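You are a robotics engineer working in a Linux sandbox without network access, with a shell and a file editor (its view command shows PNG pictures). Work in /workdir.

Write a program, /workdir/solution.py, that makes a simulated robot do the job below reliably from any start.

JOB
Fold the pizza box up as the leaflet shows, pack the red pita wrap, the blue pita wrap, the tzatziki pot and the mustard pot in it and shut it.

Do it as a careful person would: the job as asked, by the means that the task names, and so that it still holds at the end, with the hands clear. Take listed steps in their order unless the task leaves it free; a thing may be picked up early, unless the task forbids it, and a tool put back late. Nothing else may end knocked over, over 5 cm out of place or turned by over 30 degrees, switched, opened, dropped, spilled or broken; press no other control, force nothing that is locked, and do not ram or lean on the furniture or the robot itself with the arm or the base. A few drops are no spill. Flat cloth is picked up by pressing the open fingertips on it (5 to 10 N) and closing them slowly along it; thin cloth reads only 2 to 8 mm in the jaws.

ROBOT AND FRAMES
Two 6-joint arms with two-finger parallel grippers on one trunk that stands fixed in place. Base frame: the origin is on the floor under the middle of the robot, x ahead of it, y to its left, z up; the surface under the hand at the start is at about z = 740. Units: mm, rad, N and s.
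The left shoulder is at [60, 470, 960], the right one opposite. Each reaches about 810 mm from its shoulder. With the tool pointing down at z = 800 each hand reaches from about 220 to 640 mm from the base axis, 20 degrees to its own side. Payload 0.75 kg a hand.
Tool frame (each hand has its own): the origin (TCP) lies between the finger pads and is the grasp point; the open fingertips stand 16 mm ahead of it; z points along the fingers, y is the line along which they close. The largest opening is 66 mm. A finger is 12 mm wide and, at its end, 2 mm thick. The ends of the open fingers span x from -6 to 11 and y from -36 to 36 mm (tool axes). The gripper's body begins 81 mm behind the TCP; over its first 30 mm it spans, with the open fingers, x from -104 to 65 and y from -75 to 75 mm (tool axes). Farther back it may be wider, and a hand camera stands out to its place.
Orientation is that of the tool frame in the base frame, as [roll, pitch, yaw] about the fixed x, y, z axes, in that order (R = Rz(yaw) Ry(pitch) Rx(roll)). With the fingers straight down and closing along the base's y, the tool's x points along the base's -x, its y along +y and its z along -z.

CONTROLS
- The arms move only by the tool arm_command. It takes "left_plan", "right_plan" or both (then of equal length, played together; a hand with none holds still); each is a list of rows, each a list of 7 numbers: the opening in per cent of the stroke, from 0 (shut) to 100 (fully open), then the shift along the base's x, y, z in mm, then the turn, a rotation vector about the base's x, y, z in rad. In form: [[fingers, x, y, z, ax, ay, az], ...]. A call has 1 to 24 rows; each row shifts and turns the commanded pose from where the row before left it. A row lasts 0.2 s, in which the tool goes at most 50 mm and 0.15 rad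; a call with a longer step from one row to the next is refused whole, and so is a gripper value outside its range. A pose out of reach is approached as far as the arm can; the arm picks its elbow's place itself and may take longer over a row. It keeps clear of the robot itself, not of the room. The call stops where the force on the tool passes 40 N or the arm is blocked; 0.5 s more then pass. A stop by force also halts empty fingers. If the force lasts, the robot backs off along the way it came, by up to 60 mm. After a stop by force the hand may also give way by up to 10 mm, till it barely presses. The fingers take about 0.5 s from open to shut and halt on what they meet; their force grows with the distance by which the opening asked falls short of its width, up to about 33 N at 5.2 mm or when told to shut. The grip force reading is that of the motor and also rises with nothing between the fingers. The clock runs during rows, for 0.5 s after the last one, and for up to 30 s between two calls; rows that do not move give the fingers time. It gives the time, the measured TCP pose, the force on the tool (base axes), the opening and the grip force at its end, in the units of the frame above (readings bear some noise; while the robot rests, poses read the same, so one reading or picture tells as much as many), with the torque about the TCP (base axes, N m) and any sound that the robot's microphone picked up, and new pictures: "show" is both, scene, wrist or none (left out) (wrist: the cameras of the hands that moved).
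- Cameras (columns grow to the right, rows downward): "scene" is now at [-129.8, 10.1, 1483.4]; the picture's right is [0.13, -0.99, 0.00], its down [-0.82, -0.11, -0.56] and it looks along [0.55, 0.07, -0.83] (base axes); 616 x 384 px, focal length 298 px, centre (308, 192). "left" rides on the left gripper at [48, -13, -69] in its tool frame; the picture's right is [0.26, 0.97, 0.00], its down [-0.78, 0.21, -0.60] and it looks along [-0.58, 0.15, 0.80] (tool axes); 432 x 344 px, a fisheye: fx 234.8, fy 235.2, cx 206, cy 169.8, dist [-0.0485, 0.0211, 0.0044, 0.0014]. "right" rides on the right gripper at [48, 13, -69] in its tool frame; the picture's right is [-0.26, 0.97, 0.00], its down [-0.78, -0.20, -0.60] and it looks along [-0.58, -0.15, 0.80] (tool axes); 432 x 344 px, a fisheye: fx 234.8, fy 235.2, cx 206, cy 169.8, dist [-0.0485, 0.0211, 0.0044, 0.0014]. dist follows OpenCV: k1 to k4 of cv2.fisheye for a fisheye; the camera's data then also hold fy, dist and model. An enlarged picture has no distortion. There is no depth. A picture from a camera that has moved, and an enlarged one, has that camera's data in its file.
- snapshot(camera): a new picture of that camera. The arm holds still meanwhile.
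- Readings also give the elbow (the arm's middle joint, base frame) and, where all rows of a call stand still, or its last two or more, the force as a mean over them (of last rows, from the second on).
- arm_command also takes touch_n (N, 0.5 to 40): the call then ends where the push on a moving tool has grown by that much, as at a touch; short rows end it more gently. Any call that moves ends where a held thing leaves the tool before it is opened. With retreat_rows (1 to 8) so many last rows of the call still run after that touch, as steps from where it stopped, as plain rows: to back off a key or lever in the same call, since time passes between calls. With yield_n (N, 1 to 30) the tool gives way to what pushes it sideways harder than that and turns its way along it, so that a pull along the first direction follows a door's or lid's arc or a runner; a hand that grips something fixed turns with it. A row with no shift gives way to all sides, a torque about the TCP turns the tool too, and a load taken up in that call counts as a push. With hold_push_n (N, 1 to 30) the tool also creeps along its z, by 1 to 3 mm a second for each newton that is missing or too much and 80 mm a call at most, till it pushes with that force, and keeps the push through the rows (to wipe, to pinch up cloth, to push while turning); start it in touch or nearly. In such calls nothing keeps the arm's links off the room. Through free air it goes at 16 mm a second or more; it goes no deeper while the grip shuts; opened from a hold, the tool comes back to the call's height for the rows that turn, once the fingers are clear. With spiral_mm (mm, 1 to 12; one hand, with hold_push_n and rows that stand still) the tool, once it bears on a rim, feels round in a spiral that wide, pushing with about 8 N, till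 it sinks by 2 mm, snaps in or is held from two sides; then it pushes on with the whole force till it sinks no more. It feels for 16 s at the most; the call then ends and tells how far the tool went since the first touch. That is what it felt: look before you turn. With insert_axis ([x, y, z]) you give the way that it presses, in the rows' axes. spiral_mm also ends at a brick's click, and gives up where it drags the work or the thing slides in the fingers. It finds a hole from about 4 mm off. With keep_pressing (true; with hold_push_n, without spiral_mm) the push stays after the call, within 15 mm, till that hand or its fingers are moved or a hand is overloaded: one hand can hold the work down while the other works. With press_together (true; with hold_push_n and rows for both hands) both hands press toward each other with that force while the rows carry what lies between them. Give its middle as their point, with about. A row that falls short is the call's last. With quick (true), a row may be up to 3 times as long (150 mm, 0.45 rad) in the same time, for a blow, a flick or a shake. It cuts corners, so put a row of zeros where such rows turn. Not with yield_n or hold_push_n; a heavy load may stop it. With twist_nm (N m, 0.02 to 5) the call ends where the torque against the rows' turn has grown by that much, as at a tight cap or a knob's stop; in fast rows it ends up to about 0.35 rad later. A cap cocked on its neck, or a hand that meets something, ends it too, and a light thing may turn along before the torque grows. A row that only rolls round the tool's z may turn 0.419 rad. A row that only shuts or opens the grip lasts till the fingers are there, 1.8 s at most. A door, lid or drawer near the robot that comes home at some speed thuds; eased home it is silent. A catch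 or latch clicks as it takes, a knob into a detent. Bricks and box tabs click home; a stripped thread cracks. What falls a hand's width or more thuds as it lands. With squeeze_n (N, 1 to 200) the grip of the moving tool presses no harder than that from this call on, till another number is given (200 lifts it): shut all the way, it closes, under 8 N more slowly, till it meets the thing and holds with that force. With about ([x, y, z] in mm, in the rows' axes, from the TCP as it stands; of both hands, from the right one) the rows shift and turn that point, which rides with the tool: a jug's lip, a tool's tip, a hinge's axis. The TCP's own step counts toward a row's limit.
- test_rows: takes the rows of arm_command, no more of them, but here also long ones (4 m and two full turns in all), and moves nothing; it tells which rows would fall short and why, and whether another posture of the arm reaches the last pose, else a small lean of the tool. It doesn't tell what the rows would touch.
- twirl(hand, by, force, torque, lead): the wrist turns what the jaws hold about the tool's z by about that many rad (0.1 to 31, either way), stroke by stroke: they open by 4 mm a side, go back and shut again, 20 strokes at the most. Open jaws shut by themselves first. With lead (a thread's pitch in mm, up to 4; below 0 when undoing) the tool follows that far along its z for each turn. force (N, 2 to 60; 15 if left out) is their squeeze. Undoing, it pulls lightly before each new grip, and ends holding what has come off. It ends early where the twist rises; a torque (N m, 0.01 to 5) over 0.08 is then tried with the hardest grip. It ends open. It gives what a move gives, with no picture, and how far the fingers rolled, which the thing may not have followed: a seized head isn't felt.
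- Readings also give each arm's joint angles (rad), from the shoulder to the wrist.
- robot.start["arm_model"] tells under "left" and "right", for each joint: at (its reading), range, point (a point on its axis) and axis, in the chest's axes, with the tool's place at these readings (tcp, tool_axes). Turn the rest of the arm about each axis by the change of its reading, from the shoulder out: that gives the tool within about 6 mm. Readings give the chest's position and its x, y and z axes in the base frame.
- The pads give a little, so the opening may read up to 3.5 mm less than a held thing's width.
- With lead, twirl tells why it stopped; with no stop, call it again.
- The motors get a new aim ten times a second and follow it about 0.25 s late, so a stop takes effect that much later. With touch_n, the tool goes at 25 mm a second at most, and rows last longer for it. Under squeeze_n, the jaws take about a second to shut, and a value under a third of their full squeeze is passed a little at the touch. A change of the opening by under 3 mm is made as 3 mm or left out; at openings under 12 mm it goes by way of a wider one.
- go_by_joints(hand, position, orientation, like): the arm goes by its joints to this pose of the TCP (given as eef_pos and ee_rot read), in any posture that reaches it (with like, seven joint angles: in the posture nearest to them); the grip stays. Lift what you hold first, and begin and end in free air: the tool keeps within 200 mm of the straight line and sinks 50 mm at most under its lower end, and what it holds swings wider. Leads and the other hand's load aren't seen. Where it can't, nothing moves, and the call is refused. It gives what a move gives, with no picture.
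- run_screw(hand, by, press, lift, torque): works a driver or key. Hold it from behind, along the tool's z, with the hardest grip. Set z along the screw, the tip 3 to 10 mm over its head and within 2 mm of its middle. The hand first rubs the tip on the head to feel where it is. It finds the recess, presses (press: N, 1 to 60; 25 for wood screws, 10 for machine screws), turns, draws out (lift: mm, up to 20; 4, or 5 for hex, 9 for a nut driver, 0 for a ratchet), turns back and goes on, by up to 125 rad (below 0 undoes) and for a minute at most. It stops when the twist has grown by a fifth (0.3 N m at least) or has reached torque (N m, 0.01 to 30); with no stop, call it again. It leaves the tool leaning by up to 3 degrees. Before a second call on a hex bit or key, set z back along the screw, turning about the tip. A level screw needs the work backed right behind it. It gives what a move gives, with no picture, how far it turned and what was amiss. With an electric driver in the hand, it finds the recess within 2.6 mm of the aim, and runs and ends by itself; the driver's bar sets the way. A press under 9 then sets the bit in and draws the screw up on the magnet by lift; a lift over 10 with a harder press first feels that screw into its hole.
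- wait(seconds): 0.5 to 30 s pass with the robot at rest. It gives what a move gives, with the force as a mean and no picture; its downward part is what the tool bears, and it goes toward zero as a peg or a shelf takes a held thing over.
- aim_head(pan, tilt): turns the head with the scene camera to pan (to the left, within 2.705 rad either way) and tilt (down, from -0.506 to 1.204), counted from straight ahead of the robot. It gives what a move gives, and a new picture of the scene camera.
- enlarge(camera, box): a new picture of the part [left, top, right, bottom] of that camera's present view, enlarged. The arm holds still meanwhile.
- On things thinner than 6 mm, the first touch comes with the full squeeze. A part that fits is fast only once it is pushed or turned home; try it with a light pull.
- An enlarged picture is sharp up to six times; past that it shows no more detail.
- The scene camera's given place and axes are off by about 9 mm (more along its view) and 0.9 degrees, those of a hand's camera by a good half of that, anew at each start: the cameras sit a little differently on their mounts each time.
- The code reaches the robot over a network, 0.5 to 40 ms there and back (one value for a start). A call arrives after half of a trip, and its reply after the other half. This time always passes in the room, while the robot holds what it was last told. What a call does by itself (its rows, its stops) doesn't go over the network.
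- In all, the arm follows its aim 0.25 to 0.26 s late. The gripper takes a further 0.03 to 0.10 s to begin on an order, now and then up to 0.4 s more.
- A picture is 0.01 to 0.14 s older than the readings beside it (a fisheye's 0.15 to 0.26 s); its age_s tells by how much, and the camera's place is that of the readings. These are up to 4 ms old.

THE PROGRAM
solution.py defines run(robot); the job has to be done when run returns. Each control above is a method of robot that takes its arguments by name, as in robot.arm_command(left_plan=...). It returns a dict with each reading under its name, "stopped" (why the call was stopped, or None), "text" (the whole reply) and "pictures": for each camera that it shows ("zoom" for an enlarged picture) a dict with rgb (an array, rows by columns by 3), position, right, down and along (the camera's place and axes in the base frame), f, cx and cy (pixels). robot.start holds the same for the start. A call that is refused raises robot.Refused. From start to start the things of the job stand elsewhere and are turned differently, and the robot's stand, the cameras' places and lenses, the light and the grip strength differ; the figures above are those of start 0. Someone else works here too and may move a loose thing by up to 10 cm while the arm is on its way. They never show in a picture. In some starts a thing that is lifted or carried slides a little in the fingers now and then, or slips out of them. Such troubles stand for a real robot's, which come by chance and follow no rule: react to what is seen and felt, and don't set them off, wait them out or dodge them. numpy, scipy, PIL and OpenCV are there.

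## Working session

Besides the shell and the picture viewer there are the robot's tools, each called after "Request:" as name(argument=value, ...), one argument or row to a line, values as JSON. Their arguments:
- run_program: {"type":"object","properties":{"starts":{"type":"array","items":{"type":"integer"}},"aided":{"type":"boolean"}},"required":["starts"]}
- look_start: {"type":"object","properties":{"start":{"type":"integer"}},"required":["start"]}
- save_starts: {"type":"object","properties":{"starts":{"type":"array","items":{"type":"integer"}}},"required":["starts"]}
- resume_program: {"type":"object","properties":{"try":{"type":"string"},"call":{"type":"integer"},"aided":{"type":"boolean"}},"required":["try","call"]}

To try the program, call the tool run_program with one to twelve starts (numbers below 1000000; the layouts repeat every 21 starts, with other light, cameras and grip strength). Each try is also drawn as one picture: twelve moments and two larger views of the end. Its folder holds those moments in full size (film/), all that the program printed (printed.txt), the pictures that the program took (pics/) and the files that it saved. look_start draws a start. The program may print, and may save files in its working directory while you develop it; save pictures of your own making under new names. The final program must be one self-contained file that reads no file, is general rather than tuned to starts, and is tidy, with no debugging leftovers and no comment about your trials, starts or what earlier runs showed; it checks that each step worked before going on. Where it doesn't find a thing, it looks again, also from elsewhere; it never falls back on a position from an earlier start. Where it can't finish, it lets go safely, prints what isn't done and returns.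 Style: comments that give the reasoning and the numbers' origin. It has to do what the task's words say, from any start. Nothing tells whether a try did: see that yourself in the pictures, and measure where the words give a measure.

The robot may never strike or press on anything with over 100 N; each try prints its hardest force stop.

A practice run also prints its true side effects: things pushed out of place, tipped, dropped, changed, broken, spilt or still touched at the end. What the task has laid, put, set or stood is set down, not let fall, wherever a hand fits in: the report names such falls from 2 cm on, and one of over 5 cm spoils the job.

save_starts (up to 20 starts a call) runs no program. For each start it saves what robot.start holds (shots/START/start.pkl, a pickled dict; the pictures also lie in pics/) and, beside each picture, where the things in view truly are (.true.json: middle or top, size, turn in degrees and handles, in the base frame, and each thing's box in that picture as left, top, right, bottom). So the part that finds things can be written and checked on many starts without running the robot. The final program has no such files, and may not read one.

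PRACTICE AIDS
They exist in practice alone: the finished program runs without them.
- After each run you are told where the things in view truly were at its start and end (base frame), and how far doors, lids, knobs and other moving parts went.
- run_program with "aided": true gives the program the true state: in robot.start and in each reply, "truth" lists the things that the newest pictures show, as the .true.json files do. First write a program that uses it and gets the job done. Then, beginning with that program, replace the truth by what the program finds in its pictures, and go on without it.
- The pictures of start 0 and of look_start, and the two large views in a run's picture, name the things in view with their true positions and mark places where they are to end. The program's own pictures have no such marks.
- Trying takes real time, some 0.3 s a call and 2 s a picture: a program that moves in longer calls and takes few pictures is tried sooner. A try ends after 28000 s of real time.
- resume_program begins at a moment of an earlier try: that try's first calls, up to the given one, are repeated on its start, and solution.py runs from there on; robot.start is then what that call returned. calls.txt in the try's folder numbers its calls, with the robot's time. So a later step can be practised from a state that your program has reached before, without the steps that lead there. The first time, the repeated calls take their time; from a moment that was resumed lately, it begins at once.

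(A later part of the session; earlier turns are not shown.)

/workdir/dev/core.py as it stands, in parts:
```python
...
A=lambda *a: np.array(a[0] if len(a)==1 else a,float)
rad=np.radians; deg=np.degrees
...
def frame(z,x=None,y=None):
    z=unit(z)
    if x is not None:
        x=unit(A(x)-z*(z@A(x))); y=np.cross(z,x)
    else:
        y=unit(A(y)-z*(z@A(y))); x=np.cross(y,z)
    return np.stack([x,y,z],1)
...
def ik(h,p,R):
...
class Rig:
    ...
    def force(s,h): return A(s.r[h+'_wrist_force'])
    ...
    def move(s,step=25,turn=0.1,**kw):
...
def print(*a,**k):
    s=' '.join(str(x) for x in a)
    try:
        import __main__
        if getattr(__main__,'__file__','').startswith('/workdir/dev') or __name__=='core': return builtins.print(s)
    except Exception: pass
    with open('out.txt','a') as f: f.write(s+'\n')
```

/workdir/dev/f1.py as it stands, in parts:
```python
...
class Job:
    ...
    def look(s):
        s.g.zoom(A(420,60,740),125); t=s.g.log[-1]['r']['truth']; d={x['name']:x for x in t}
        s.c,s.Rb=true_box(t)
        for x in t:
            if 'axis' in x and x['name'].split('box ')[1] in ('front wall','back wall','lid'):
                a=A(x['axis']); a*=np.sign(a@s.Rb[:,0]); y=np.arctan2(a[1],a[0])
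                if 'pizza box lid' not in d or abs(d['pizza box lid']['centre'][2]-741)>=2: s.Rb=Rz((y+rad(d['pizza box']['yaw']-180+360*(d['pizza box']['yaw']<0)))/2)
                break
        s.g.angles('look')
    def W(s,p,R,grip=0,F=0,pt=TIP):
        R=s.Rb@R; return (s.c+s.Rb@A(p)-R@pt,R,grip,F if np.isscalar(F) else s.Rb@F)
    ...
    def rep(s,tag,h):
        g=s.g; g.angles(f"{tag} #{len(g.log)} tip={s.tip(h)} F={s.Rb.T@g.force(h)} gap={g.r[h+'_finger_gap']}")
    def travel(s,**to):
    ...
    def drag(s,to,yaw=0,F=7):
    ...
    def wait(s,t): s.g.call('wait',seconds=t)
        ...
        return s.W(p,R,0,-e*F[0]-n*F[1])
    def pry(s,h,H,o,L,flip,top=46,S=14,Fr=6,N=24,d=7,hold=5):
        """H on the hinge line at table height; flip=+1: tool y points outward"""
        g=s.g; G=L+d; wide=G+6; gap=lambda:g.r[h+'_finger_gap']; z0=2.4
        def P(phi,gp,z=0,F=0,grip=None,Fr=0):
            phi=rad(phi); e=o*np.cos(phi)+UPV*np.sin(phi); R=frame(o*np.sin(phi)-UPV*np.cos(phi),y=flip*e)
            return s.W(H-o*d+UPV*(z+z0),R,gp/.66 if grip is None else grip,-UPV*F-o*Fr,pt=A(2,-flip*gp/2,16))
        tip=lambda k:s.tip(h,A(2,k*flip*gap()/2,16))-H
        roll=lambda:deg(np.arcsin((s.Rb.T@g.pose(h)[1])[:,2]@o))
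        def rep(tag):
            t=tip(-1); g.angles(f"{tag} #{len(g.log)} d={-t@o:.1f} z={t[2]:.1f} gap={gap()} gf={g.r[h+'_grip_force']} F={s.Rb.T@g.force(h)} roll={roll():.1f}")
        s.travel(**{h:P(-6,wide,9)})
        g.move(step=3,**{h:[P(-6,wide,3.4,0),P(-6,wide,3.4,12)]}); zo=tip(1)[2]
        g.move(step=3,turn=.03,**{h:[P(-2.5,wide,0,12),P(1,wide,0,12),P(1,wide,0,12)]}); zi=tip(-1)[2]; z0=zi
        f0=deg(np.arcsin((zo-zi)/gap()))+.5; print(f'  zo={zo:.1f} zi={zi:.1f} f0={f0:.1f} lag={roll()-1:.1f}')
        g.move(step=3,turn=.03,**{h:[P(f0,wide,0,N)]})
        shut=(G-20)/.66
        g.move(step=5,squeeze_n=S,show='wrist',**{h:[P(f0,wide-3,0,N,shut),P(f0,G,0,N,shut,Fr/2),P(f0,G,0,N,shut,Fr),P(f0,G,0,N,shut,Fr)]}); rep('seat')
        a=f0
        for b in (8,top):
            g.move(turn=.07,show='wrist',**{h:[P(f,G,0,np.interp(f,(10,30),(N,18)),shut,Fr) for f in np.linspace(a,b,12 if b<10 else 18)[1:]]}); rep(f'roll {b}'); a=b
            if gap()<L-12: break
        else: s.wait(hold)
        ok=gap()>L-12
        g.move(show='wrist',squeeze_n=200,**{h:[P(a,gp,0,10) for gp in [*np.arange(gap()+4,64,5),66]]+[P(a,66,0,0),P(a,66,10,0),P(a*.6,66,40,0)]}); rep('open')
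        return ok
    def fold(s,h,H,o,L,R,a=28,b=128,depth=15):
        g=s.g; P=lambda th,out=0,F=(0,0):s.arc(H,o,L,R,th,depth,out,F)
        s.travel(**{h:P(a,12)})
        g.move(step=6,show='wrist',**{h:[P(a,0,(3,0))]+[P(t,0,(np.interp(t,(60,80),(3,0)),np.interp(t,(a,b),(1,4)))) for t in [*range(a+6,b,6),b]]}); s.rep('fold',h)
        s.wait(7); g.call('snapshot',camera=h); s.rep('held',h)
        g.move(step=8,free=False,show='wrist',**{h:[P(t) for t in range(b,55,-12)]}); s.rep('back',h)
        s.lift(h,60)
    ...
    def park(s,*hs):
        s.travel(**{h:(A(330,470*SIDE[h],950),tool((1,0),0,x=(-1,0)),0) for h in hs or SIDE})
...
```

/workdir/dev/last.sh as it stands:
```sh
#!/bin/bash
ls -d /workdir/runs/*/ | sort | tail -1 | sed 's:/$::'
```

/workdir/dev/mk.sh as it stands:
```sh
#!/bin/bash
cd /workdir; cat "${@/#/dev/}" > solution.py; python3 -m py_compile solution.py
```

View /workdir/start0/pics/000_scene.png

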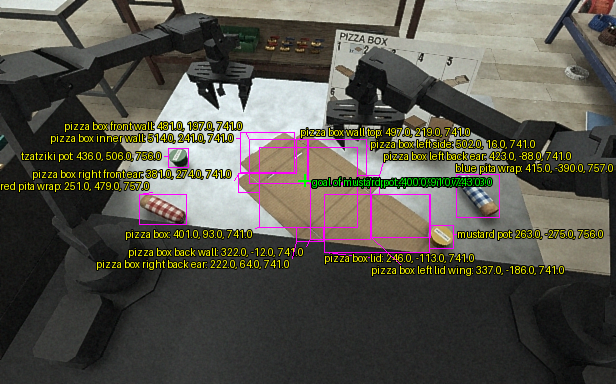

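```bash
cd /workdir; python3 - <<'E'
s=open('dev/f1.py').read()
old=s[s.index("        a=f0\n"):s.index("        else: s.wait(hold)")]
new='''        a=f0
        for b,sq in ((9,S),(20,9),(31,6),(top,4)):
            g.move(turn=.07,show='wrist',squeeze_n=sq,**{h:[P(f,G,0,N,shut,Fr) for f in np.linspace(a,b,9)[1:]]}); rep(f'roll {b}'); a=b
            if gap()<L-12: break
'''
s=s.replace(old,new).replace("top=46","top=44")
open('dev/f1.py','w').write(s)
E
cat > dev/j.py <<'E'
def job(g,j):
    j.park(); j.look(); j.drag((400,143),rad(0)); j.park(); j.look()
    j.pry('left',A(-101.5,0,0),-EX,49.7,1); j.look()
    j.pry('left',A(101.5,45,0),EX,49.7,1); j.look()
    j.pry('left',A(0,155.7,0),EY,55.3,1,d=4); j.park('left'); j.look()
    j.pry('right',A(0,-358.6,0),-EY,41.9,-1); j.look()
    j.pry('right',A(-97,-275,0),-EX,39.7,-1); j.look()
    j.pry('right',A(97,-290,0),EX,39.7,-1); j.park(); j.look()
E
cat > dev/tp.py <<'E'
import sys; sys.path.insert(0,'/workdir/dev')
from core import *
UPV=A(0,0,1); EX=A(1,0,0); EY=A(0,1,0)
c=A(404,138,740)
for h,H,o,L in (('left',A(-101.5,0,0),-EX,49.7),('left',A(101.5,45,0),EX,49.7),('left',A(0,155.7,0),EY,55),('right',A(0,-358.6,0),-EY,42),('right',A(-97,-275,0),-EX,40),('right',A(97,-290,0),EX,40)):
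  for flip in (1,-1):
    out=[]
    for phi in (-6,10,25,44):
        p=rad(phi); e=o*np.cos(p)+UPV*np.sin(p); R=frame(o*np.sin(p)-UPV*np.cos(p),y=flip*e)
        q=ik(h,c+H-o*7+UPV*2.4-R@A(2,-flip*(L+7)/2,16),R); out.append(None if q is None else deg(q).round())
    print(h,H,flip,*out)
E
python3 dev/tp.py; dev/mk.sh core.py f1.py j.py
```

```text
left [-101.5    0.     0. ] 1 [ 59.  30. 112.  -9.  35. 156.] [ 52.  33. 104.  10.  50. 135.] [ 46.  39.  94.  20.  66. 125.] [ 41.  50.  79.  27.  87. 121.]
left [-101.5    0.     0. ] -1 [ 59.  30. 111.  -9.  36. -24.] [ 52.  34. 103.  10.  50. -45.] [ 47.  40.  93.  20.  67. -54.] [ 41.  51.  78.  27.  88. -59.]
left [101.5  45.    0. ] 1 [ 31.  59.  52.   3.  74. -60.] [ 34.  48.  74.  -7.  50. -52.] [ 38.  42.  89. -29.  33. -30.] [ 43.  40. 102. -84.  28.  28.]
left [101.5  45.    0. ] -1 [ 30.  59.  53.   3.  74. 119.] [ 34.  47.  75.  -7.  50. 128.] [ 37.  41.  90. -29.  32. 150.] [  43.   39.  103.  -85.   28. -152.]
left [  0.  155.7   0. ] 1 [ 21.  28. 116.  10.  34.  12.] [ 29.  30. 110. -12.  46.  38.] [ 35.  35. 102. -23.  60.  50.] [ 42.  45.  90. -32.  80.  58.]
left [  0.  155.7   0. ] -1 [  21.   28.  117.   10.   34. -168.] [  29.   30.  111.  -12.   45. -142.] [  36.   35.  103.  -23.   60. -129.] [  42.   44.   91.  -32.   79. -122.]
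right [   0.  -358.6    0. ] 1 [  31.   32.  108.    8.   37. -155.] [  38.   35.   99.  -10.   52. -135.] [  44.   42.   89.  -19.   68. -126.] [  49.   53.   73.  -27.   90. -122.]
right [   0.  -358.6    0. ] -1 [ 31.  32. 107.   8.  38.  25.] [ 38.  36.  98. -10.  52.  44.] [ 43.  42.  88. -19.  69.  53.] [ 48.  54.  72. -28.  90.  57.]
right [ -97. -275.    0.] 1 [ 58.  31. 110.  -9.  36. -25.] [ 51.  35. 101.  10.  51. -45.] [ 46.  41.  91.  19.  67. -54.] [ 41.  52.  75.  27.  89. -59.]
right [ -97. -275.    0.] -1 [ 58.  30. 111.  -9.  36. 155.] [ 51.  34. 102.  10.  51. 134.] [ 46.  41.  91.  19.  67. 125.] [ 41.  52.  76.  27.  88. 121.]
right [  97. -290.    0.] 1 [ 33.  61.  48.   3.  76. 122.] [ 37.  49.  71.  -8.  52. 131.] [ 41.  43.  86. -29.  35. 153.] [  46.   42.   98.  -80.   31. -155.]
right [  97. -290.    0.] -1 [ 34.  62.  47.   3.  76. -57.] [ 37.  50.  70.  -8.  52. -48.] [ 41.  44.  85. -29.  35. -27.] [ 47.  42.  98. -79.  31.  24.]
```

Request:
resume_program(
  try="027_start4",
  call=4,
  aided=true,
)

```text
start 4: the program ran to its end; ended at 183 s after 86 calls; force stops 0; side effects: none; picture: runs/035_start4/film.png
truly, at the start (base frame, mm): pizza box middle [421.0, 130.0, 741.0], turned 180.0 degrees; red pita wrap middle [511.0, 491.0, 757.0], turned 43.0 degrees; pizza box inside top [421.0, 128.0, 743.0], turned 180.0 degrees; blue pita wrap middle [507.0, -371.0, 757.0], turned -161.0 degrees; tzatziki pot middle [343.0, 400.0, 756.0], turned -138.0 degrees; mustard pot middle [379.0, -352.0, 756.0], turned -132.0 degrees; pizza box right back ear middle [294.0, 0.0, 741.0], turned to 0.0 degrees (shut 90.0, open 0.0); pizza box back wall middle [420.0, -2.0, 741.0], turned to -0.0 degrees (shut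 90.0, open 0.0); pizza box right lid wing middle [303.0, -130.0, 741.0], turned to 0.0 degrees (shut 90.0, open 0.0); pizza box lid middle [419.0, -128.0, 741.0], turned to 0.0 degrees (shut 90.0, open 0.0); pizza box right side middle [295.0, 130.0, 741.0], turned to 0.0 degrees (shut 90.0, open 0.0); pizza box left back ear middle [546.0, -2.0, 741.0], turned to 0.0 degrees (shut 90.0, open 0.0); pizza box left lid wing middle [536.0, -132.0, 741.0], turned to 0.0 degrees (shut 90.0, open 0.0); pizza box right front ear middle [296.0, 263.0, 741.0], turned to -0.0 degrees (shut 90.0, open 0.0); pizza box lid flap middle [418.0, -249.0, 741.0], turned to 0.0 degrees (shut 90.0, open 0.0); pizza box front wall middle [422.0, 261.0, 741.0], turned to -0.0 degrees (shut 90.0, open 0.0)
truly, at the end (base frame, mm): pizza box middle [413.0, 142.0, 742.0], turned 180.0 degrees; red pita wrap middle [511.0, 491.0, 757.0], turned 43.0 degrees; pizza box inside top [413.0, 141.0, 743.0], turned 180.0 degrees; blue pita wrap middle [507.0, -371.0, 757.0], turned -161.0 degrees; tzatziki pot middle [343.0, 400.0, 756.0], turned -138.0 degrees; mustard pot middle [379.0, -352.0, 756.0], turned -132.0 degrees; pizza box inner wall middle [413.0, 328.0, 750.0], turned to -1.3 degrees (shut 90.0, open 0.0); pizza box wall top middle [413.0, 301.0, 743.0], turned to 16.6 degrees (shut 90.0, open 0.0); pizza box right front ear middle [287.0, 275.0, 743.0], turned to 0.0 degrees (shut 90.0, open 0.0); pizza box front wall middle [413.0, 274.0, 742.0], turned to -0.0 degrees (shut 90.0, open 0.0); light bulb middle [200.0, 720.0, 1060.0], turned 90.0 degrees; pizza box lid flap middle [413.0, -236.0, 744.0], turned to 5.7 degrees (shut 90.0, open 0.0); pizza box left front ear middle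 [537.0, 275.0, 753.0], turned to -0.0 degrees (shut 90.0, open 0.0); light bulb middle [120.0, 720.0, 1060.0], turned 90.0 degrees; pizza box right side middle [287.0, 143.0, 743.0], turned to 3.0 degrees (shut 90.0, open 0.0); pizza box right lid wing middle [297.0, -118.0, 742.0], turned to 0.3 degrees (shut 90.0, open 0.0)
truly, parts that move: pizza box right back ear turns from 90 (shut) to 0 (open) degrees: 0 at the start, 0 to 0.1 on the way, 0.1 at the end; pizza box back wall turns from 90 (shut) to 0 (open) degrees: -0 at the start, -0.1 to 0.1 on the way, 0 at the end; pizza box right lid wing turns from 90 (shut) to 0 (open) degrees: 0 at the start, 0 to 11.9 on the way, 0.3 at the end; pizza box lid turns from 90 (shut) to 0 (open) degrees: 0 at the start, -0.1 to 0.1 on the way, 0 at the end; pizza box right side turns from 90 (shut) to 0 (open) degrees: 0 at the start, 0 to 13.3 on the way, 3 at the end; pizza box left back ear turns from 90 (shut) to 0 (open) degrees: 0 at the start, 0 to 0 on the way, 0 at the end; pizza box left lid wing turns from 90 (shut) to 0 (open) degrees: 0 at the start, -0.2 to 0.3 on the way, 0.3 at the end; pizza box right front ear turns from 90 (shut) to 0 (open) degrees: -0 at the start, -0 to 0.1 on the way, 0 at the end
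```

```bash
cd /workdir; cat $(dev/last.sh)/out.txt
```

```text
look |  | box ([421.0, 130.0, 741.0], 180.0, 0)
drag [ 3.1 -1.7  1.8] [ 4.1 -2.3  4.8]
drag [ 7.1 -5.1  2.4] [ 4.3 -1.3  8.8]
look |  | box ([407.0, 138.0, 742.0], 180.0, 0)
   travel [ 0.1 -0.7  0.7] [-1.6  2.5 -2.1]
  zo=0.0 zi=2.5 f0=-1.7 lag=-0.1
seat #19 d=5.3 z=2.5 gap=57.4 gf=11.6 F=[-7.7  2.2 17.6] roll=-1.6 |  | box ([406.0, 138.0, 741.0], 180.0, 0)
roll 9 #20 d=5.5 z=2.3 gap=56.8 gf=12.4 F=[-11.3   6.6  24.4] roll=9.3 | Rside=13 | box ([406.0, 138.0, 741.0], 180.0, 0)
roll 20 #21 d=2.8 z=2.8 gap=38.1 gf=0.0 F=[-1.8 -1.7 17.1] roll=19.8 | Rside=3 | box ([403.0, 139.0, 741.0], 180.0, 0)
roll 31 #22 d=2.8 z=3.2 gap=37.6 gf=0.0 F=[-2.3  0.8 17.1] roll=30.6 | Rside=3 | box ([403.0, 139.0, 741.0], 180.0, 0)
open #23 d=8.6 z=42.7 gap=65.9 gf=0.1 F=[ 5.  -4.  -1.5] roll=18.7 | Rside=3 | box ([410.0, 136.0, 741.0], 180.0, 0)
look | Rside=3 | box ([410.0, 136.0, 741.0], 180.0, 0)
  zo=-0.9 zi=1.7 f0=-1.8 lag=-0.7
seat #31 d=8.5 z=1.5 gap=55.5 gf=12.7 F=[14.3 -5.5 26.5] roll=-2.6 | Rside=3 | box ([411.0, 136.0, 741.0], 180.0, 0)
roll 9 #32 d=10.8 z=1.9 gap=55.0 gf=11.2 F=[13.7 -4.5 19.9] roll=8.0 | Lside=13 Rside=3 | box ([409.0, 136.0, 741.0], 180.0, 0)
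roll 20 #33 d=10.9 z=2.3 gap=54.2 gf=6.8 F=[11.8 -5.1 19.2] roll=19.2 | Lside=26 Rside=3 | box ([408.0, 136.0, 741.0], 180.0, 0)
roll 31 #34 d=11.1 z=2.6 gap=53.1 gf=3.6 F=[ 9.1 -4.3 20.6] roll=30.0 | Lside=38 Rside=3 | box ([408.0, 136.0, 741.0], 180.0, 0)
roll 44 #35 d=11.3 z=2.8 gap=51.4 gf=2.2 F=[ 4.1 -1.3 31.4] roll=43.3 | Lside=53 Rside=3 | box ([408.0, 136.0, 741.0], 180.0, 0)
open #37 d=7.4 z=40.4 gap=65.4 gf=0.1 F=[-5.1  3.9  0.7] roll=26.2 | Lside=27 Rside=3 | box ([410.0, 136.0, 741.0], 180.0, 0)
look | Lside=27 Rside=3 | box ([410.0, 136.0, 741.0], 180.0, 0)
  zo=-0.6 zi=1.8 f0=-1.6 lag=0.2
seat #44 d=2.9 z=1.9 gap=57.0 gf=12.6 F=[-0.6  4.1 16.6] roll=-1.8 | Lside=27 Rside=3 Wtop=1 | box ([410.0, 136.0, 742.0], 180.0, 0)
roll 9 #45 d=3.1 z=1.6 gap=56.5 gf=12.4 F=[-4.   5.9 23.3] roll=9.1 | Iwall=7 Lside=27 Rside=3 Wtop=7 | box ([410.0, 136.0, 741.0], 180.0, 0)
roll 20 #46 d=3.1 z=2.1 gap=55.7 gf=7.8 F=[-3.4  6.5 21.9] roll=19.9 | Iwall=13 Lside=27 Rside=3 Wtop=13 | box ([410.0, 136.0, 741.0], 180.0, 0)
roll 31 #47 d=3.3 z=2.3 gap=55.0 gf=5.1 F=[-2.4  5.6 23.2] roll=30.6 | Iwall=14 Lside=27 Rside=3 Wtop=23 | box ([410.0, 136.0, 741.0], 180.0, 0)
roll 44 #48 d=3.8 z=2.9 gap=53.9 gf=1.4 F=[-2.7  5.  23.3] roll=44.0 | Iwall=14 Lside=27 Rside=3 Wtop=37 | box ([410.0, 136.0, 741.0], 180.0, 0)
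open #50 d=4.2 z=41.1 gap=65.9 gf=0.0 F=[ 5.4 -3.1 -1.4] roll=26.8 | Iwall=-1 Lside=27 Rside=3 Wtop=17 | box ([411.0, 136.0, 742.0], 180.0, 0)
look | Iwall=-1 Rside=3 Wtop=17 | box ([411.0, 136.0, 742.0], 180.0, 0)
  zo=0.4 zi=3.1 f0=-2.3 lag=-0.0
seat #59 d=3.2 z=2.9 gap=45.8 gf=12.1 F=[ 2.  -2.7 20.3] roll=-2.2 | Iwall=-1 Wtop=17 | box ([410.0, 134.0, 742.0], 180.0, 0)
roll 9 #60 d=3.0 z=3.2 gap=45.3 gf=12.5 F=[-3.1 -7.3 25. ] roll=8.9 | Iwall=-1 Lflap=13 Wtop=17 | box ([410.0, 134.0, 742.0], 180.0, 0)
roll 20 #61 d=3.0 z=3.7 gap=44.6 gf=8.6 F=[-2.8 -7.4 24. ] roll=20.0 | Iwall=-1 Lflap=25 Wtop=17 | box ([410.0, 134.0, 742.0], 180.0, 0)
roll 31 #62 d=1.3 z=3.7 gap=29.6 gf=0.1 F=[ 0.3 -2.  18.5] roll=30.7 | Iwall=-1 Lflap=6 Wtop=17 | box ([409.0, 132.0, 742.0], 180.0, 0)
open #63 d=5.0 z=43.2 gap=65.8 gf=0.1 F=[ 3.8  4.1 -1.8] roll=18.8 | Iwall=-1 Lflap=6 Wtop=17 | box ([412.0, 137.0, 742.0], 180.0, 0)
look | Iwall=-1 Lflap=6 Wtop=17 | box ([412.0, 137.0, 742.0], 180.0, 0)
   travel [ 0.5 -2.2 -1.2] [-1.2 -2.7 -0.9]
  zo=0.2 zi=2.9 f0=-2.4 lag=-0.1
seat #70 d=5.4 z=2.8 gap=41.8 gf=13.1 F=[-4.7 -2.4 18.7] roll=-2.7 | Iwall=-1 Lflap=6 Rside=3 Wtop=17 | box ([411.0, 137.0, 742.0], 180.0, 0)
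roll 9 #71 d=5.7 z=3.0 gap=41.3 gf=11.0 F=[-6.5 -3.6 22.2] roll=8.6 | Iwall=-1 Lflap=6 RLwing=12 Rside=3 Wtop=17 | box ([411.0, 137.0, 742.0], 180.0, 0)
roll 20 #72 d=4.1 z=3.3 gap=26.9 gf=0.1 F=[-1.1 -0.6 17.1] roll=19.4 | Iwall=-1 Lflap=6 Rside=3 Wtop=17 | box ([410.0, 136.0, 742.0], 180.0, 0)
open #73 d=9.6 z=43.7 gap=65.8 gf=0.1 F=[ 3.9  4.3 -2.5] roll=11.7 | Iwall=-1 Lflap=6 Rside=3 Wtop=17 | box ([414.0, 140.0, 742.0], 180.0, 0)
look | Iwall=-1 Lflap=6 Rside=3 Wtop=17 | box ([414.0, 140.0, 742.0], 180.0, 0)
   travel [2.7 3.4 2. ] [-2.  -1.8 -2.7]
  zo=3.0 zi=3.2 f0=0.3 lag=-0.3
seat #81 d=8.1 z=2.8 gap=43.0 gf=10.2 F=[ 9.2  2.3 24.6] roll=0.3 | Iwall=-1 Lflap=6 Wtop=17 | box ([416.0, 141.0, 742.0], -180.0, 0)
roll 9 #82 d=7.5 z=3.0 gap=27.0 gf=0.1 F=[ 2.7  0.8 20.2] roll=7.7 | Iwall=-1 Lflap=6 Wtop=17 | box ([416.0, 141.0, 742.0], -180.0, 0)
open #83 d=8.4 z=39.0 gap=65.9 gf=0.2 F=[-1.8 -1.3 -2.1] roll=5.4 | Iwall=-1 Lflap=6 Wtop=17 | box ([413.0, 142.0, 742.0], 180.0, 0)
look | Iwall=-1 Lflap=6 Rside=3 Wtop=17 | box ([413.0, 142.0, 742.0], 180.0, 0)
```

```bash
cd /workdir; python3 - <<'E'
s=open('dev/f1.py').read()
old=s[s.index("    def pry("):s.index("    def fold(")]
new='''    def pry(s,h,H,o,L,flip,name,stages=(((9,14),),((9,14),(20,12),(31,8),(44,5))),Fr=6,N=24,d=7,hold=4):
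        """H on the hinge line at table height; flip=+1: tool y points outward"""
        g=s.g; G=L+d; wide=min(66,G+9); gap=lambda:g.r[h+'_finger_gap']; z0=2.4; log=name+':'
        def P(phi,gp,z=0,F=0,grip=None,Fr=0):
            phi=rad(phi); e=o*np.cos(phi)+UPV*np.sin(phi); R=frame(o*np.sin(phi)-UPV*np.cos(phi),y=flip*e)
            return s.W(H-o*d+UPV*(z+z0),R,gp/.66 if grip is None else grip,-UPV*F-o*Fr,pt=A(2,-flip*gp/2,16))
        tip=lambda k:s.tip(h,A(2,k*flip*gap()/2,16))-H
        th=lambda:g.truth[name]['now'] if g.truth[name]['t']>=g.r['time_s']-.5 else -99
        s.travel(**{h:P(-6,wide,9)})
        g.move(step=3,**{h:[P(-6,wide,3.4,0),P(-6,wide,3.4,12)]}); zo=tip(1)[2]
        g.move(step=3,turn=.03,**{h:[P(-2.5,wide,0,12),P(1,wide,0,12),P(1,wide,0,12)]}); zi=tip(-1)[2]; z0=zi
        f0=deg(np.arcsin((zo-zi)/gap()))+.5; log+=f' zo={zo:.1f} zi={zi:.1f}'
        shut=(G-20)/.66
        for st in stages:
            g.move(step=3,turn=.05,**{h:[P(f0,wide,0,N)]})
            g.move(step=5,squeeze_n=st[0][1],**{h:[P(f0,wide-3,0,N,shut),P(f0,G,0,N,shut,Fr/2),P(f0,G,0,N,shut,Fr),P(f0,G,0,N,shut,Fr)]}); log+=f' | seat d={-tip(-1)@o:.0f} g={gap()}'
            a=f0
            for b,sq in st:
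                g.move(turn=.07,show='wrist',squeeze_n=sq,**{h:[P(f,G,0,N,shut,Fr) for f in np.linspace(a,b,9)[1:]]}); log+=f' [{b}: {th():.0f} g={gap()} d={-tip(-1)@o:.0f}]'; a=b
                if gap()<L-8: break
            else: s.wait(hold)
            ok=gap()>L-8
            g.move(show='wrist',squeeze_n=200,**{h:[P(a,gp,0,N) for gp in [*np.arange(gap()+4,wide-2,5),wide]]}); log+=f' rest {th():.0f}'
            if ok and a>30: break
        g.move(show='wrist',**{h:[P(a,66,0,10),P(a,66,0,0),P(a,66,10,0),P(a*.6,66,40,0)]}); print(log,th(),g.truth['pizza box']['centre'])
        return ok
'''
s=s.replace(old,new)
open('dev/f1.py','w').write(s)
E
cat > dev/j.py <<'E'
def job(g,j):
    j.park(); j.look()
    j.pry('left',A(-101.5,0,0),-EX,49.7,1,'right side'); j.look()
    j.pry('left',A(101.5,45,0),EX,49.7,1,'left side'); j.look()
    j.pry('left',A(0,155.7,0),EY,55.3,1,'wall top',d=4); j.park('left'); j.look()
    j.pry('right',A(0,-358.6,0),-EY,41.9,-1,'lid flap'); j.look()
    j.pry('right',A(-97,-275,0),-EX,39.7,-1,'right lid wing'); j.look()
    j.pry('right',A(97,-290,0),EX,39.7,-1,'left lid wing'); j.park(); j.look()
E
sed -i "s/        s.g.angles('look')/        if VERB>1: s.g.angles('look')/" dev/f1.py
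dev/mk.sh core.py f1.py j.py; sed -n 1,20p runs/035_start4/calls.txt | cut -c1-100
```

```text
1 1.1 s aim_head
2 4.7 s arm_command
3 5.4 s arm_command
4 6.2 s arm_command
5 7.7 s arm_command
6 9.0 s arm_command
7 9.1 s snapshot
8 9.1 s enlarge
9 13.1 s arm_command
10 14.4 s arm_command
11 16.2 s arm_command
12 17.9 s arm_command
13 19.5 s arm_command
14 23.4 s arm_command
15 24.8 s arm_command
16 24.8 s enlarge
17 30.3 s arm_command
18 31.6 s arm_command
19 33.0 s arm_command
20 34.3 s arm_command
```

Request:
resume_program(
  try="035_start4",
  call=15,
  aided=true,
)

```text
start 4: the program ran to its end; ended at 265 s after 119 calls; force stops 2, the hardest at 43 N; side effects: none; picture: runs/036_start4/film.png
truly, at the start (base frame, mm): pizza box middle [421.0, 130.0, 741.0], turned 180.0 degrees; red pita wrap middle [511.0, 491.0, 757.0], turned 43.0 degrees; pizza box inside top [421.0, 128.0, 743.0], turned 180.0 degrees; blue pita wrap middle [507.0, -371.0, 757.0], turned -161.0 degrees; tzatziki pot middle [343.0, 400.0, 756.0], turned -138.0 degrees; mustard pot middle [379.0, -352.0, 756.0], turned -132.0 degrees; pizza box right back ear middle [294.0, 0.0, 741.0], turned to 0.0 degrees (shut 90.0, open 0.0); pizza box back wall middle [420.0, -2.0, 741.0], turned to -0.0 degrees (shut 90.0, open 0.0); pizza box right lid wing middle [303.0, -130.0, 741.0], turned to 0.0 degrees (shut 90.0, open 0.0); pizza box lid middle [419.0, -128.0, 741.0], turned to 0.0 degrees (shut 90.0, open 0.0); pizza box right side middle [295.0, 130.0, 741.0], turned to 0.0 degrees (shut 90.0, open 0.0); pizza box left back ear middle [546.0, -2.0, 741.0], turned to 0.0 degrees (shut 90.0, open 0.0); pizza box left lid wing middle [536.0, -132.0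, 741.0], turned to 0.0 degrees (shut 90.0, open 0.0); pizza box right front ear middle [296.0, 263.0, 741.0], turned to -0.0 degrees (shut 90.0, open 0.0); pizza box lid flap middle [418.0, -249.0, 741.0], turned to 0.0 degrees (shut 90.0, open 0.0); pizza box front wall middle [422.0, 261.0, 741.0], turned to -0.0 degrees (shut 90.0, open 0.0)
truly, at the end (base frame, mm): pizza box middle [399.0, 137.0, 742.0], turned 178.0 degrees; red pita wrap middle [511.0, 491.0, 757.0], turned 43.0 degrees; pizza box inside top [398.0, 136.0, 743.0], turned 178.0 degrees; blue pita wrap middle [507.0, -371.0, 757.0], turned -161.0 degrees; tzatziki pot middle [343.0, 400.0, 756.0], turned -138.0 degrees; mustard pot middle [379.0, -352.0, 756.0], turned -132.0 degrees; pizza box inner wall middle [405.0, 323.0, 750.0], turned to -1.2 degrees (shut 90.0, open 0.0); pizza box wall top middle [404.0, 296.0, 743.0], turned to 16.4 degrees (shut 90.0, open 0.0); pizza box right front ear middle [278.0, 274.0, 748.0], turned to 0.1 degrees (shut 90.0, open 0.0); pizza box front wall middle [403.0, 269.0, 742.0], turned to -0.0 degrees (shut 90.0, open 0.0); light bulb middle [200.0, 720.0, 1060.0], turned 90.0 degrees; pizza box lid flap middle [386.0, -241.0, 746.0], turned to 11.5 degrees (shut 90.0, open 0.0); pizza box left front ear middle [527.0, 265.0, 752.0], turned to 0.0 degrees (shut 90.0, open 0.0); light bulb middle [120.0, 720.0, 1060.0], turned 90.0 degrees; pizza box right side middle [273.0, 142.0, 748.0], turned to 16.2 degrees (shut 90.0, open 0.0); pizza box right lid wing middle [273.0, -119.0, 742.0], turned to 2.0 degrees (shut 90.0, open 0.0)
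truly, parts that move: pizza box right back ear turns from 90 (shut) to 0 (open) degrees: 0 at the start, 0 to 0.3 on the way, 0.2 at the end; pizza box back wall turns from 90 (shut) to 0 (open) degrees: -0 at the start, -0.2 to 0.1 on the way, 0 at the end; pizza box right lid wing turns from 90 (shut) to 0 (open) degrees: 0 at the start, 0 to 12.2 on the way, 2 at the end; pizza box lid turns from 90 (shut) to 0 (open) degrees: 0 at the start, 0 to 0.1 on the way, -0 at the end; pizza box right side turns from 90 (shut) to 0 (open) degrees: 0 at the start, 0 to 39.1 on the way, 16.2 at the end; pizza box left back ear turns from 90 (shut) to 0 (open) degrees: 0 at the start, 0 to 0.1 on the way, 0 at the end; pizza box left lid wing turns from 90 (shut) to 0 (open) degrees: 0 at the start, 0 to 56.8 on the way, 29.7 at the end; pizza box right front ear turns from 90 (shut) to 0 (open) degrees: -0 at the start, -0 to 0.1 on the way, 0.1 at the end
```

```bash
cd /workdir; cat $(dev/last.sh)/out.txt
```

```text
right side: zo=0.1 zi=2.6 | seat d=4 g=57.3 [9: 14 g=56.6 d=4] rest 0 | seat d=5 g=57.0 [9: 13 g=56.5 d=5] [20: 26 g=55.5 d=6] [31: 39 g=54.2 d=6] [44: 16 g=34.7 d=1] rest 16 16.2 [406.0, 137.0, 741.0]
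left side: zo=-0.8 zi=1.8 | seat d=7 g=53.6 [9: 13 g=52.6 d=9] rest 0 | seat d=11 g=53.0 [9: 12 g=52.5 d=11] [20: 25 g=51.7 d=11] [31: 37 g=50.9 d=11] [44: 51 g=49.6 d=11] rest 25 25.4 [402.0, 137.0, 741.0]
STOP stopped in row 2 (left hand): the force on the tool passed its limit at 43 N (the readings are from after the stop); the
wall top: zo=-0.9 zi=1.7 | seat d=3 g=57.8 [9: 7 g=57.3 d=3] rest 2 | seat d=1 g=57.0 [9: 7 g=56.2 d=1] [20: 14 g=55.5 d=1] [31: 24 g=54.4 d=1] [44: 37 g=53.4 d=1] rest 16 16.4 [402.0, 138.0, 742.0]
lid flap: zo=0.5 zi=3.2 | seat d=5 g=48.0 [9: 14 g=47.5 d=5] rest 0 | seat d=5 g=47.8 [9: 14 g=47.4 d=5] [20: 26 g=46.4 d=5] [31: 12 g=29.4 d=2] rest 12 11.5 [401.0, 136.0, 742.0]
right lid wing: zo=0.1 zi=2.8 | seat d=4 g=41.0 [9: 0 g=27.4 d=3] rest 0 | seat d=5 g=41.0 [9: 12 g=40.5 d=5] [20: 2 g=26.2 d=4] rest 2 2.0 [403.0, 138.0, 742.0]
STOP stopped in row 2 (right hand): the force on the tool passed its limit at 43 N (the readings are from after the stop); th
left lid wing: zo=0.6 zi=2.6 | seat d=13 g=54.7 [9: 15 g=54.1 d=14] rest 0 | seat d=11 g=50.2 [9: 14 g=49.6 d=12] [20: 28 g=48.6 d=12] [31: 41 g=47.2 d=12] [44: 57 g=45.0 d=13] rest 30 29.7 [399.0, 137.0, 742.0]
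```

```bash
cd /workdir; python3 - <<'E'
s=open('dev/f1.py').read()
old=s[s.index("    def pry("):s.index("    def fold(")]
new='''    def pry(s,h,H,o,L,flip,name,Fr=9,N=21,d=10,hold=3):
        """H on the hinge line at table height; flip=+1: tool y points outward"""
        g=s.g; G=L+d; wide=min(66,G+9); gap=lambda:g.r[h+'_finger_gap']; z0=2.4; log=name+':'
        def P(phi,gp,z=0,F=0,grip=None,Fr=0):
            phi=rad(phi); e=o*np.cos(phi)+UPV*np.sin(phi); R=frame(o*np.sin(phi)-UPV*np.cos(phi),y=flip*e)
            return s.W(H-o*d+UPV*(z+z0),R,gp/.66 if grip is None else grip,-UPV*F-o*Fr,pt=A(2,-flip*gp/2,16))
        tip=lambda k:s.tip(h,A(2,k*flip*gap()/2,16))-H
        th=lambda:g.truth[name]['now'] if g.truth[name]['t']>=g.r['time_s']-.5 else -99
        s.travel(**{h:P(-6,wide,9)})
        g.move(step=3,**{h:[P(-6,wide,3.4,0),P(-6,wide,3.4,12)]}); zo=tip(1)[2]
        g.move(step=3,turn=.03,**{h:[P(-2.5,wide,0,12),P(1,wide,0,12),P(1,wide,0,12)]}); zi=tip(-1)[2]; z0=zi
        f0=deg(np.arcsin((zo-zi)/gap()))+.5; log+=f' zo={zo:.1f} zi={zi:.1f}'
        shut=(G-22)/.66; level=0
        for k in range(4):
            st=((14,18),(24,10)) if level==0 else ((14,9),(28,7),(40,5))
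            g.move(step=3,turn=.06,**{h:[P(f0,wide,0,12),P(f0,wide,0,N)]})
            g.move(step=5,squeeze_n=st[0][1],**{h:[P(f0,wide-3,0,N,shut),P(f0,G,0,N,shut,Fr/2),P(f0,G,0,N,shut,Fr),P(f0,G,0,N,shut,Fr)]}); log+=f' | seat d={-tip(-1)@o:.0f} g={gap()}'
            a=f0; g0=gap()
            for b,sq in st:
                g.move(turn=.07,show='wrist',squeeze_n=sq,**{h:[P(f,G-level*f/6,0,N,shut,Fr) for f in np.linspace(a,b,9)[1:]]}); log+=f' [{b}: {th():.0f} g={gap()} d={-tip(-1)@o:.0f} F={np.linalg.norm(g.force(h)):.0f}]'; a=b
                ok=gap()>G-20
                if not ok: break
            else: s.wait(hold)
            level+=ok or a>20
            g.move(show='wrist',squeeze_n=200,**{h:[P(a,gap(),0,10,shut)]+[P(a,gp,0,10) for gp in [*np.arange(gap()+4,wide-2,5),wide]]}); log+=f' rest {th():.0f}'
            if level>1: break
        g.move(show='wrist',**{h:[P(a,66,0,0),P(a,66,10,0),P(a*.6,66,50,0)]}); print(log,th(),g.truth['pizza box']['centre'])
        return ok
'''
s=s.replace(old,new)
open('dev/f1.py','w').write(s)
E
cat > dev/j.py <<'E'
def job(g,j):
    j.park(); j.look()
    j.pry('left',A(-101.5,0,0),-EX,49.7,1,'right side'); j.look()
    j.pry('left',A(101.5,45,0),EX,49.7,1,'left side',d=8); j.look()
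    j.pry('left',A(0,155.7,0),EY,55.3,1,'wall top',d=4); j.park('left'); j.look()
    j.pry('right',A(0,-358.6,0),-EY,41.9,-1,'lid flap',d=15); j.look()
    j.pry('right',A(-97,-275,0),-EX,39.7,-1,'right lid wing',d=15); j.look()
    j.pry('right',A(97,-290,0),EX,39.7,-1,'left lid wing',d=15); j.park(); j.look()
E
dev/mk.sh core.py f1.py j.py
```

```text
(no output)
```

Request:
resume_program(
  try="035_start4",
  call=15,
  aided=true,
)

```text
start 4: the program ran to its end; ended at 288 s after 127 calls; force stops 0; side effects: none; picture: runs/037_start4/film.png
truly, at the start (base frame, mm): pizza box middle [421.0, 130.0, 741.0], turned 180.0 degrees; red pita wrap middle [511.0, 491.0, 757.0], turned 43.0 degrees; pizza box inside top [421.0, 128.0, 743.0], turned 180.0 degrees; blue pita wrap middle [507.0, -371.0, 757.0], turned -161.0 degrees; tzatziki pot middle [343.0, 400.0, 756.0], turned -138.0 degrees; mustard pot middle [379.0, -352.0, 756.0], turned -132.0 degrees; pizza box right back ear middle [294.0, 0.0, 741.0], turned to 0.0 degrees (shut 90.0, open 0.0); pizza box back wall middle [420.0, -2.0, 741.0], turned to -0.0 degrees (shut 90.0, open 0.0); pizza box right lid wing middle [303.0, -130.0, 741.0], turned to 0.0 degrees (shut 90.0, open 0.0); pizza box lid middle [419.0, -128.0, 741.0], turned to 0.0 degrees (shut 90.0, open 0.0); pizza box right side middle [295.0, 130.0, 741.0], turned to 0.0 degrees (shut 90.0, open 0.0); pizza box left back ear middle [546.0, -2.0, 741.0], turned to 0.0 degrees (shut 90.0, open 0.0); pizza box left lid wing middle [536.0, -132.0, 741.0], turned to 0.0 degrees (shut 90.0, open 0.0); pizza box right front ear middle [296.0, 263.0, 741.0], turned to -0.0 degrees (shut 90.0, open 0.0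); pizza box lid flap middle [418.0, -249.0, 741.0], turned to 0.0 degrees (shut 90.0, open 0.0); pizza box front wall middle [422.0, 261.0, 741.0], turned to -0.0 degrees (shut 90.0, open 0.0)
truly, at the end (base frame, mm): pizza box middle [407.0, 141.0, 742.0], turned 176.0 degrees; red pita wrap middle [511.0, 491.0, 757.0], turned 43.0 degrees; pizza box inside top [407.0, 139.0, 743.0], turned 176.0 degrees; blue pita wrap middle [507.0, -371.0, 757.0], turned -161.0 degrees; tzatziki pot middle [343.0, 400.0, 756.0], turned -138.0 degrees; mustard pot middle [379.0, -352.0, 756.0], turned -132.0 degrees; pizza box inner wall middle [420.0, 327.0, 742.0], turned to -0.3 degrees (shut 90.0, open 0.0); pizza box right front ear middle [294.0, 282.0, 754.0], turned to -0.0 degrees (shut 90.0, open 0.0); pizza box wall top middle [418.0, 300.0, 742.0], turned to 1.9 degrees (shut 90.0, open 0.0); pizza box front wall middle [416.0, 272.0, 742.0], turned to -0.0 degrees (shut 90.0, open 0.0); light bulb middle [200.0, 720.0, 1060.0], turned 90.0 degrees; pizza box lid flap middle [379.0, -234.0, 752.0], turned to 30.0 degrees (shut 90.0, open 0.0); light bulb middle [120.0, 720.0, 1060.0], turned 90.0 degrees; pizza box left front ear middle [539.0, 264.0, 752.0], turned to 0.3 degrees (shut 90.0, open 0.0); pizza box right side middle [284.0, 150.0, 754.0], turned to 29.4 degrees (shut 90.0, open 0.0); pizza box lid middle [388.0, -116.0, 741.0], turned to 0.1 degrees (shut 90.0, open 0.0)
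truly, parts that move: pizza box right back ear turns from 90 (shut) to 0 (open) degrees: 0 at the start, 0 to 0.1 on the way, 0 at the end; pizza box back wall turns from 90 (shut) to 0 (open) degrees: -0 at the start, -0.3 to 0.1 on the way, -0.1 at the end; pizza box right lid wing turns from 90 (shut) to 0 (open) degrees: 0 at the start, 0 to 21.3 on the way, 10 at the end; pizza box lid turns from 90 (shut) to 0 (open) degrees: 0 at the start, 0 to 0.2 on the way, 0.1 at the end; pizza box right side turns from 90 (shut) to 0 (open) degrees: 0 at the start, 0 to 58 on the way, 29.4 at the end; pizza box left back ear turns from 90 (shut) to 0 (open) degrees: 0 at the start, 0 to 0.2 on the way, 0.2 at the end; pizza box left lid wing turns from 90 (shut) to 0 (open) degrees: 0 at the start, 0 to 62.5 on the way, 33.1 at the end; pizza box right front ear turns from 90 (shut) to 0 (open) degrees: -0 at the start, -0 to 0.1 on the way, -0 at the end
```

```bash
cd /workdir; cat $(dev/last.sh)/out.txt
```

```text
STOP stopped in row 3 (left hand): the held thing left the tool; the commanded pose is now the measured one
right side: zo=0.1 zi=2.5 | seat d=8 g=60.5 [14: 20 g=59.4 d=11 F=25] [24: 32 g=58.1 d=11 F=23] rest 13 | seat d=9 g=47.8 [14: 30 g=47.2 d=9 F=19] [28: 45 g=46.4 d=9 F=20] [40: 56 g=43.8 d=9 F=22] rest 58 29.8 [424.0, 133.0, 741.0]
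STOP left hand : row 1 (row 1: the arm is stretched; short by 5.0 mm and 0.052 rad)
   travel [0. 0. 0.] [0.9 0.  8. ]
left side: zo=-0.9 zi=1.8 | seat d=8 g=53.4 [14: 2 g=36.3 d=10 F=21] rest 2 | seat d=9 g=48.3 [14: 18 g=46.7 d=10 F=21] [24: 28 g=46.6 d=11 F=20] rest 10 | seat d=11 g=50.4 [14: 25 g=45.8 d=12 F=20] [28: 39 g=45.8 d=13 F=21] [40: 51 g=45.4 d=14 F=19] rest 26 25.5 [414.0, 133.0, 741.0]
wall top: zo=-0.7 zi=1.7 | seat d=1 g=56.8 [14: 10 g=55.8 d=2 F=25] [24: 16 g=55.4 d=2 F=23] rest 1 | seat d=2 g=49.0 [14: 7 g=48.5 d=2 F=21] [28: 1 g=36.6 d=2 F=15] rest 2 1.6 [415.0, 122.0, 742.0]
lid flap: zo=0.5 zi=3.1 | seat d=12 g=54.7 [14: 22 g=53.4 d=12 F=25] [24: 36 g=51.8 d=12 F=24] rest 15 | seat d=13 g=49.3 [14: 32 g=41.0 d=12 F=18] [28: 46 g=38.2 d=11 F=20] [40: 58 g=37.4 d=11 F=19] rest 30 30.1 [419.0, 136.0, 742.0]
right lid wing: zo=0.2 zi=3.0 | seat d=12 g=49.3 [14: 1 g=37.0 d=11 F=17] [24: 1 g=32.0 d=10 F=15] rest 1 | seat d=16 g=49.8 [14: 21 g=48.6 d=16 F=22] [28: 10 g=32.6 d=14 F=15] rest 10 10.0 [420.0, 137.0, 742.0]
left lid wing: zo=0.5 zi=3.0 | seat d=20 g=61.8 [14: 24 g=60.0 d=24 F=21] [24: 38 g=56.8 d=23 F=21] rest 17 | seat d=16 g=45.9 [14: 37 g=44.3 d=18 F=22] [28: 54 g=42.2 d=19 F=21] [40: 62 g=37.6 d=19 F=22] rest 33 33.1 [407.0, 141.0, 742.0]
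```

```bash
cd /workdir; python3 - <<'E'
s=open('dev/f1.py').read()
old=s[s.index("        shut=(G-22)/.66; level=0"):s.index("    def fold(")]
new='''        shut=(G-22)/.66; level=0
        for k in range(4):
            S,a=((13,26),(7,38))[level]
            g.move(step=3,turn=.06,**{h:[P(f0,wide,0,12),P(f0,wide,0,N)]})
            g.move(step=5,squeeze_n=S,**{h:[P(f0,wide-3,0,N,shut),P(f0,G,0,N,shut,Fr/2)]+[P(f0,G,0,N,shut,Fr)]*(3+4*level)}); log+=f' | seat d={-tip(-1)@o:.0f} g={gap()}'
            g.move(turn=.07,show='wrist',**{h:[P(f,G-level*f/6,0,N,shut,Fr) for f in f0+(a-f0)*np.linspace(0,1,24)[1:]**1.4]}); log+=f' [{a}: {th():.0f} g={gap()} d={-tip(-1)@o:.0f} F={np.linalg.norm(g.force(h)):.0f}]'
            ok=gap()>G-20
            if ok: s.wait(hold)
            level+=ok
            g.move(show='wrist',**{h:[P(a,gp,0,12) for gp in [*np.arange(gap()+4,wide-2,5),wide]]}); log+=f' rest {th():.0f}'
            if level>1: break
        g.move(show='wrist',squeeze_n=200,**{h:[P(a,66,0,0),P(a,66,10,0),P(a*.6,66,50,0)]}); print(log,th(),g.truth['pizza box']['centre'])
        return ok
'''
s=s.replace(old,new).replace("Fr=9,N=21","Fr=4,N=23")
open('dev/f1.py','w').write(s)
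E
dev/mk.sh core.py f1.py j.py
```

```text
(no output)
```

Request:
resume_program(
  try="035_start4",
  call=15,
  aided=true,
)

```text
start 4: the program ran to its end; ended at 349 s after 129 calls; force stops 0; side effects: none; picture: runs/038_start4/film.png
truly, at the start (base frame, mm): pizza box middle [421.0, 130.0, 741.0], turned 180.0 degrees; red pita wrap middle [511.0, 491.0, 757.0], turned 43.0 degrees; pizza box inside top [421.0, 128.0, 743.0], turned 180.0 degrees; blue pita wrap middle [507.0, -371.0, 757.0], turned -161.0 degrees; tzatziki pot middle [343.0, 400.0, 756.0], turned -138.0 degrees; mustard pot middle [379.0, -352.0, 756.0], turned -132.0 degrees; pizza box right back ear middle [294.0, 0.0, 741.0], turned to 0.0 degrees (shut 90.0, open 0.0); pizza box back wall middle [420.0, -2.0, 741.0], turned to -0.0 degrees (shut 90.0, open 0.0); pizza box right lid wing middle [303.0, -130.0, 741.0], turned to 0.0 degrees (shut 90.0, open 0.0); pizza box lid middle [419.0, -128.0, 741.0], turned to 0.0 degrees (shut 90.0, open 0.0); pizza box right side middle [295.0, 130.0, 741.0], turned to 0.0 degrees (shut 90.0, open 0.0); pizza box left back ear middle [546.0, -2.0, 741.0], turned to 0.0 degrees (shut 90.0, open 0.0); pizza box left lid wing middle [536.0, -132.0, 741.0], turned to 0.0 degrees (shut 90.0, open 0.0); pizza box right front ear middle [296.0, 263.0, 741.0], turned to -0.0 degrees (shut 90.0, open 0.0); pizza box lid flap middle [418.0, -249.0, 741.0], turned to 0.0 degrees (shut 90.0, open 0.0); pizza box front wall middle [422.0, 261.0, 741.0], turned to -0.0 degrees (shut 90.0, open 0.0)
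truly, at the end (base frame, mm): pizza box middle [395.0, 147.0, 742.0], turned 179.0 degrees; red pita wrap middle [511.0, 491.0, 757.0], turned 43.0 degrees; pizza box inside top [395.0, 145.0, 743.0], turned 179.0 degrees; blue pita wrap middle [507.0, -371.0, 757.0], turned -161.0 degrees; tzatziki pot middle [343.0, 400.0, 756.0], turned -138.0 degrees; mustard pot middle [379.0, -352.0, 756.0], turned -132.0 degrees; pizza box inner wall middle [399.0, 333.0, 748.0], turned to 9.5 degrees (shut 90.0, open 0.0); pizza box wall top middle [398.0, 306.0, 742.0], turned to 5.1 degrees (shut 90.0, open 0.0); pizza box right front ear middle [275.0, 282.0, 754.0], turned to -0.0 degrees (shut 90.0, open 0.0); pizza box front wall middle [397.0, 278.0, 741.0], turned to -0.0 degrees (shut 90.0, open 0.0); light bulb middle [200.0, 720.0, 1060.0], turned 90.0 degrees; pizza box lid flap middle [387.0, -229.0, 751.0], turned to 29.4 degrees (shut 90.0, open 0.0); pizza box left front ear middle [521.0, 277.0, 753.0], turned to 0.0 degrees (shut 90.0, open 0.0); light bulb middle [120.0, 720.0, 1060.0], turned 90.0 degrees; pizza box right side middle [272.0, 150.0, 754.0], turned to 29.5 degrees (shut 90.0, open 0.0); pizza box right lid wing middle [273.0, -111.0, 742.0], turned to 0.4 degrees (shut 90.0, open 0.0)
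truly, parts that move: pizza box right back ear turns from 90 (shut) to 0 (open) degrees: 0 at the start, 0 to 0.1 on the way, 0.1 at the end; pizza box back wall turns from 90 (shut) to 0 (open) degrees: -0 at the start, -0.3 to 0.1 on the way, 0 at the end; pizza box right lid wing turns from 90 (shut) to 0 (open) degrees: 0 at the start, 0 to 0.4 on the way, 0.4 at the end; pizza box lid turns from 90 (shut) to 0 (open) degrees: 0 at the start, -0.1 to 0.2 on the way, -0 at the end; pizza box right side turns from 90 (shut) to 0 (open) degrees: 0 at the start, 0 to 58.1 on the way, 29.5 at the end; pizza box left back ear turns from 90 (shut) to 0 (open) degrees: 0 at the start, 0 to 0.1 on the way, -0 at the end; pizza box left lid wing turns from 90 (shut) to 0 (open) degrees: 0 at the start, 0 to 58.6 on the way, 30.3 at the end; pizza box right front ear turns from 90 (shut) to 0 (open) degrees: -0 at the start, -0 to -0 on the way, -0 at the end
```

```bash
cd /workdir; cat $(dev/last.sh)/out.txt
```

```text
right side: zo=-0.1 zi=2.5 | seat d=9 g=60.2 [26: 11 g=41.4 d=4 F=19] rest 11 | seat d=8 g=56.8 [38: 58 g=50.6 d=7 F=24] rest 30 30.2 [411.0, 135.0, 742.0]
   travel [-1.1  0.5  0.3] [-2.   1.7 -2.5]
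left side: zo=-0.9 zi=1.7 | seat d=8 g=55.2 [26: 9 g=35.5 d=6 F=17] rest 9 | seat d=10 g=49.9 [26: 37 g=45.9 d=8 F=18] rest 16 | seat d=11 g=53.1 [38: 55 g=44.2 d=12 F=18] rest 28 28.1 [402.0, 133.0, 741.0]
wall top: zo=-0.8 zi=1.7 | seat d=3 g=57.8 [26: 17 g=51.4 d=-2 F=25] rest 3 | seat d=-0 g=52.0 [38: 18 g=49.8 d=-0 F=25] rest 5 5.1 [404.0, 130.0, 742.0]
   travel [-0.5 -0.6  0.2] [-2.2 -2.  -1.4]
lid flap: zo=0.5 zi=3.1 | seat d=13 g=54.1 [26: 7 g=34.2 d=10 F=16] rest 7 | seat d=15 g=53.6 [26: 41 g=44.2 d=9 F=22] rest 17 | seat d=11 g=39.0 [38: 58 g=36.2 d=10 F=20] rest 25 | seat d=12 g=38.2 [38: 64 g=32.6 d=11 F=22] rest 30 29.7 [411.0, 146.0, 742.0]
right lid wing: zo=0.2 zi=2.9 | seat d=15 g=50.7 [26: 0 g=33.4 d=11 F=16] rest 0 | seat d=14 g=50.6 [26: 0 g=33.6 d=10 F=17] rest 0 | seat d=13 g=50.2 [26: 0 g=33.0 d=9 F=16] rest 0 | seat d=13 g=49.9 [26: 0 g=33.4 d=9 F=17] rest 0 0.4 [412.0, 147.0, 742.0]
left lid wing: zo=0.4 zi=3.1 | seat d=19 g=61.8 [26: 16 g=33.8 d=17 F=19] rest 16 | seat d=17 g=53.0 [26: 44 g=36.5 d=12 F=16] rest 21 | seat d=16 g=49.9 [38: 58 g=36.2 d=17 F=19] rest 30 30.3 [395.0, 147.0, 742.0]
```

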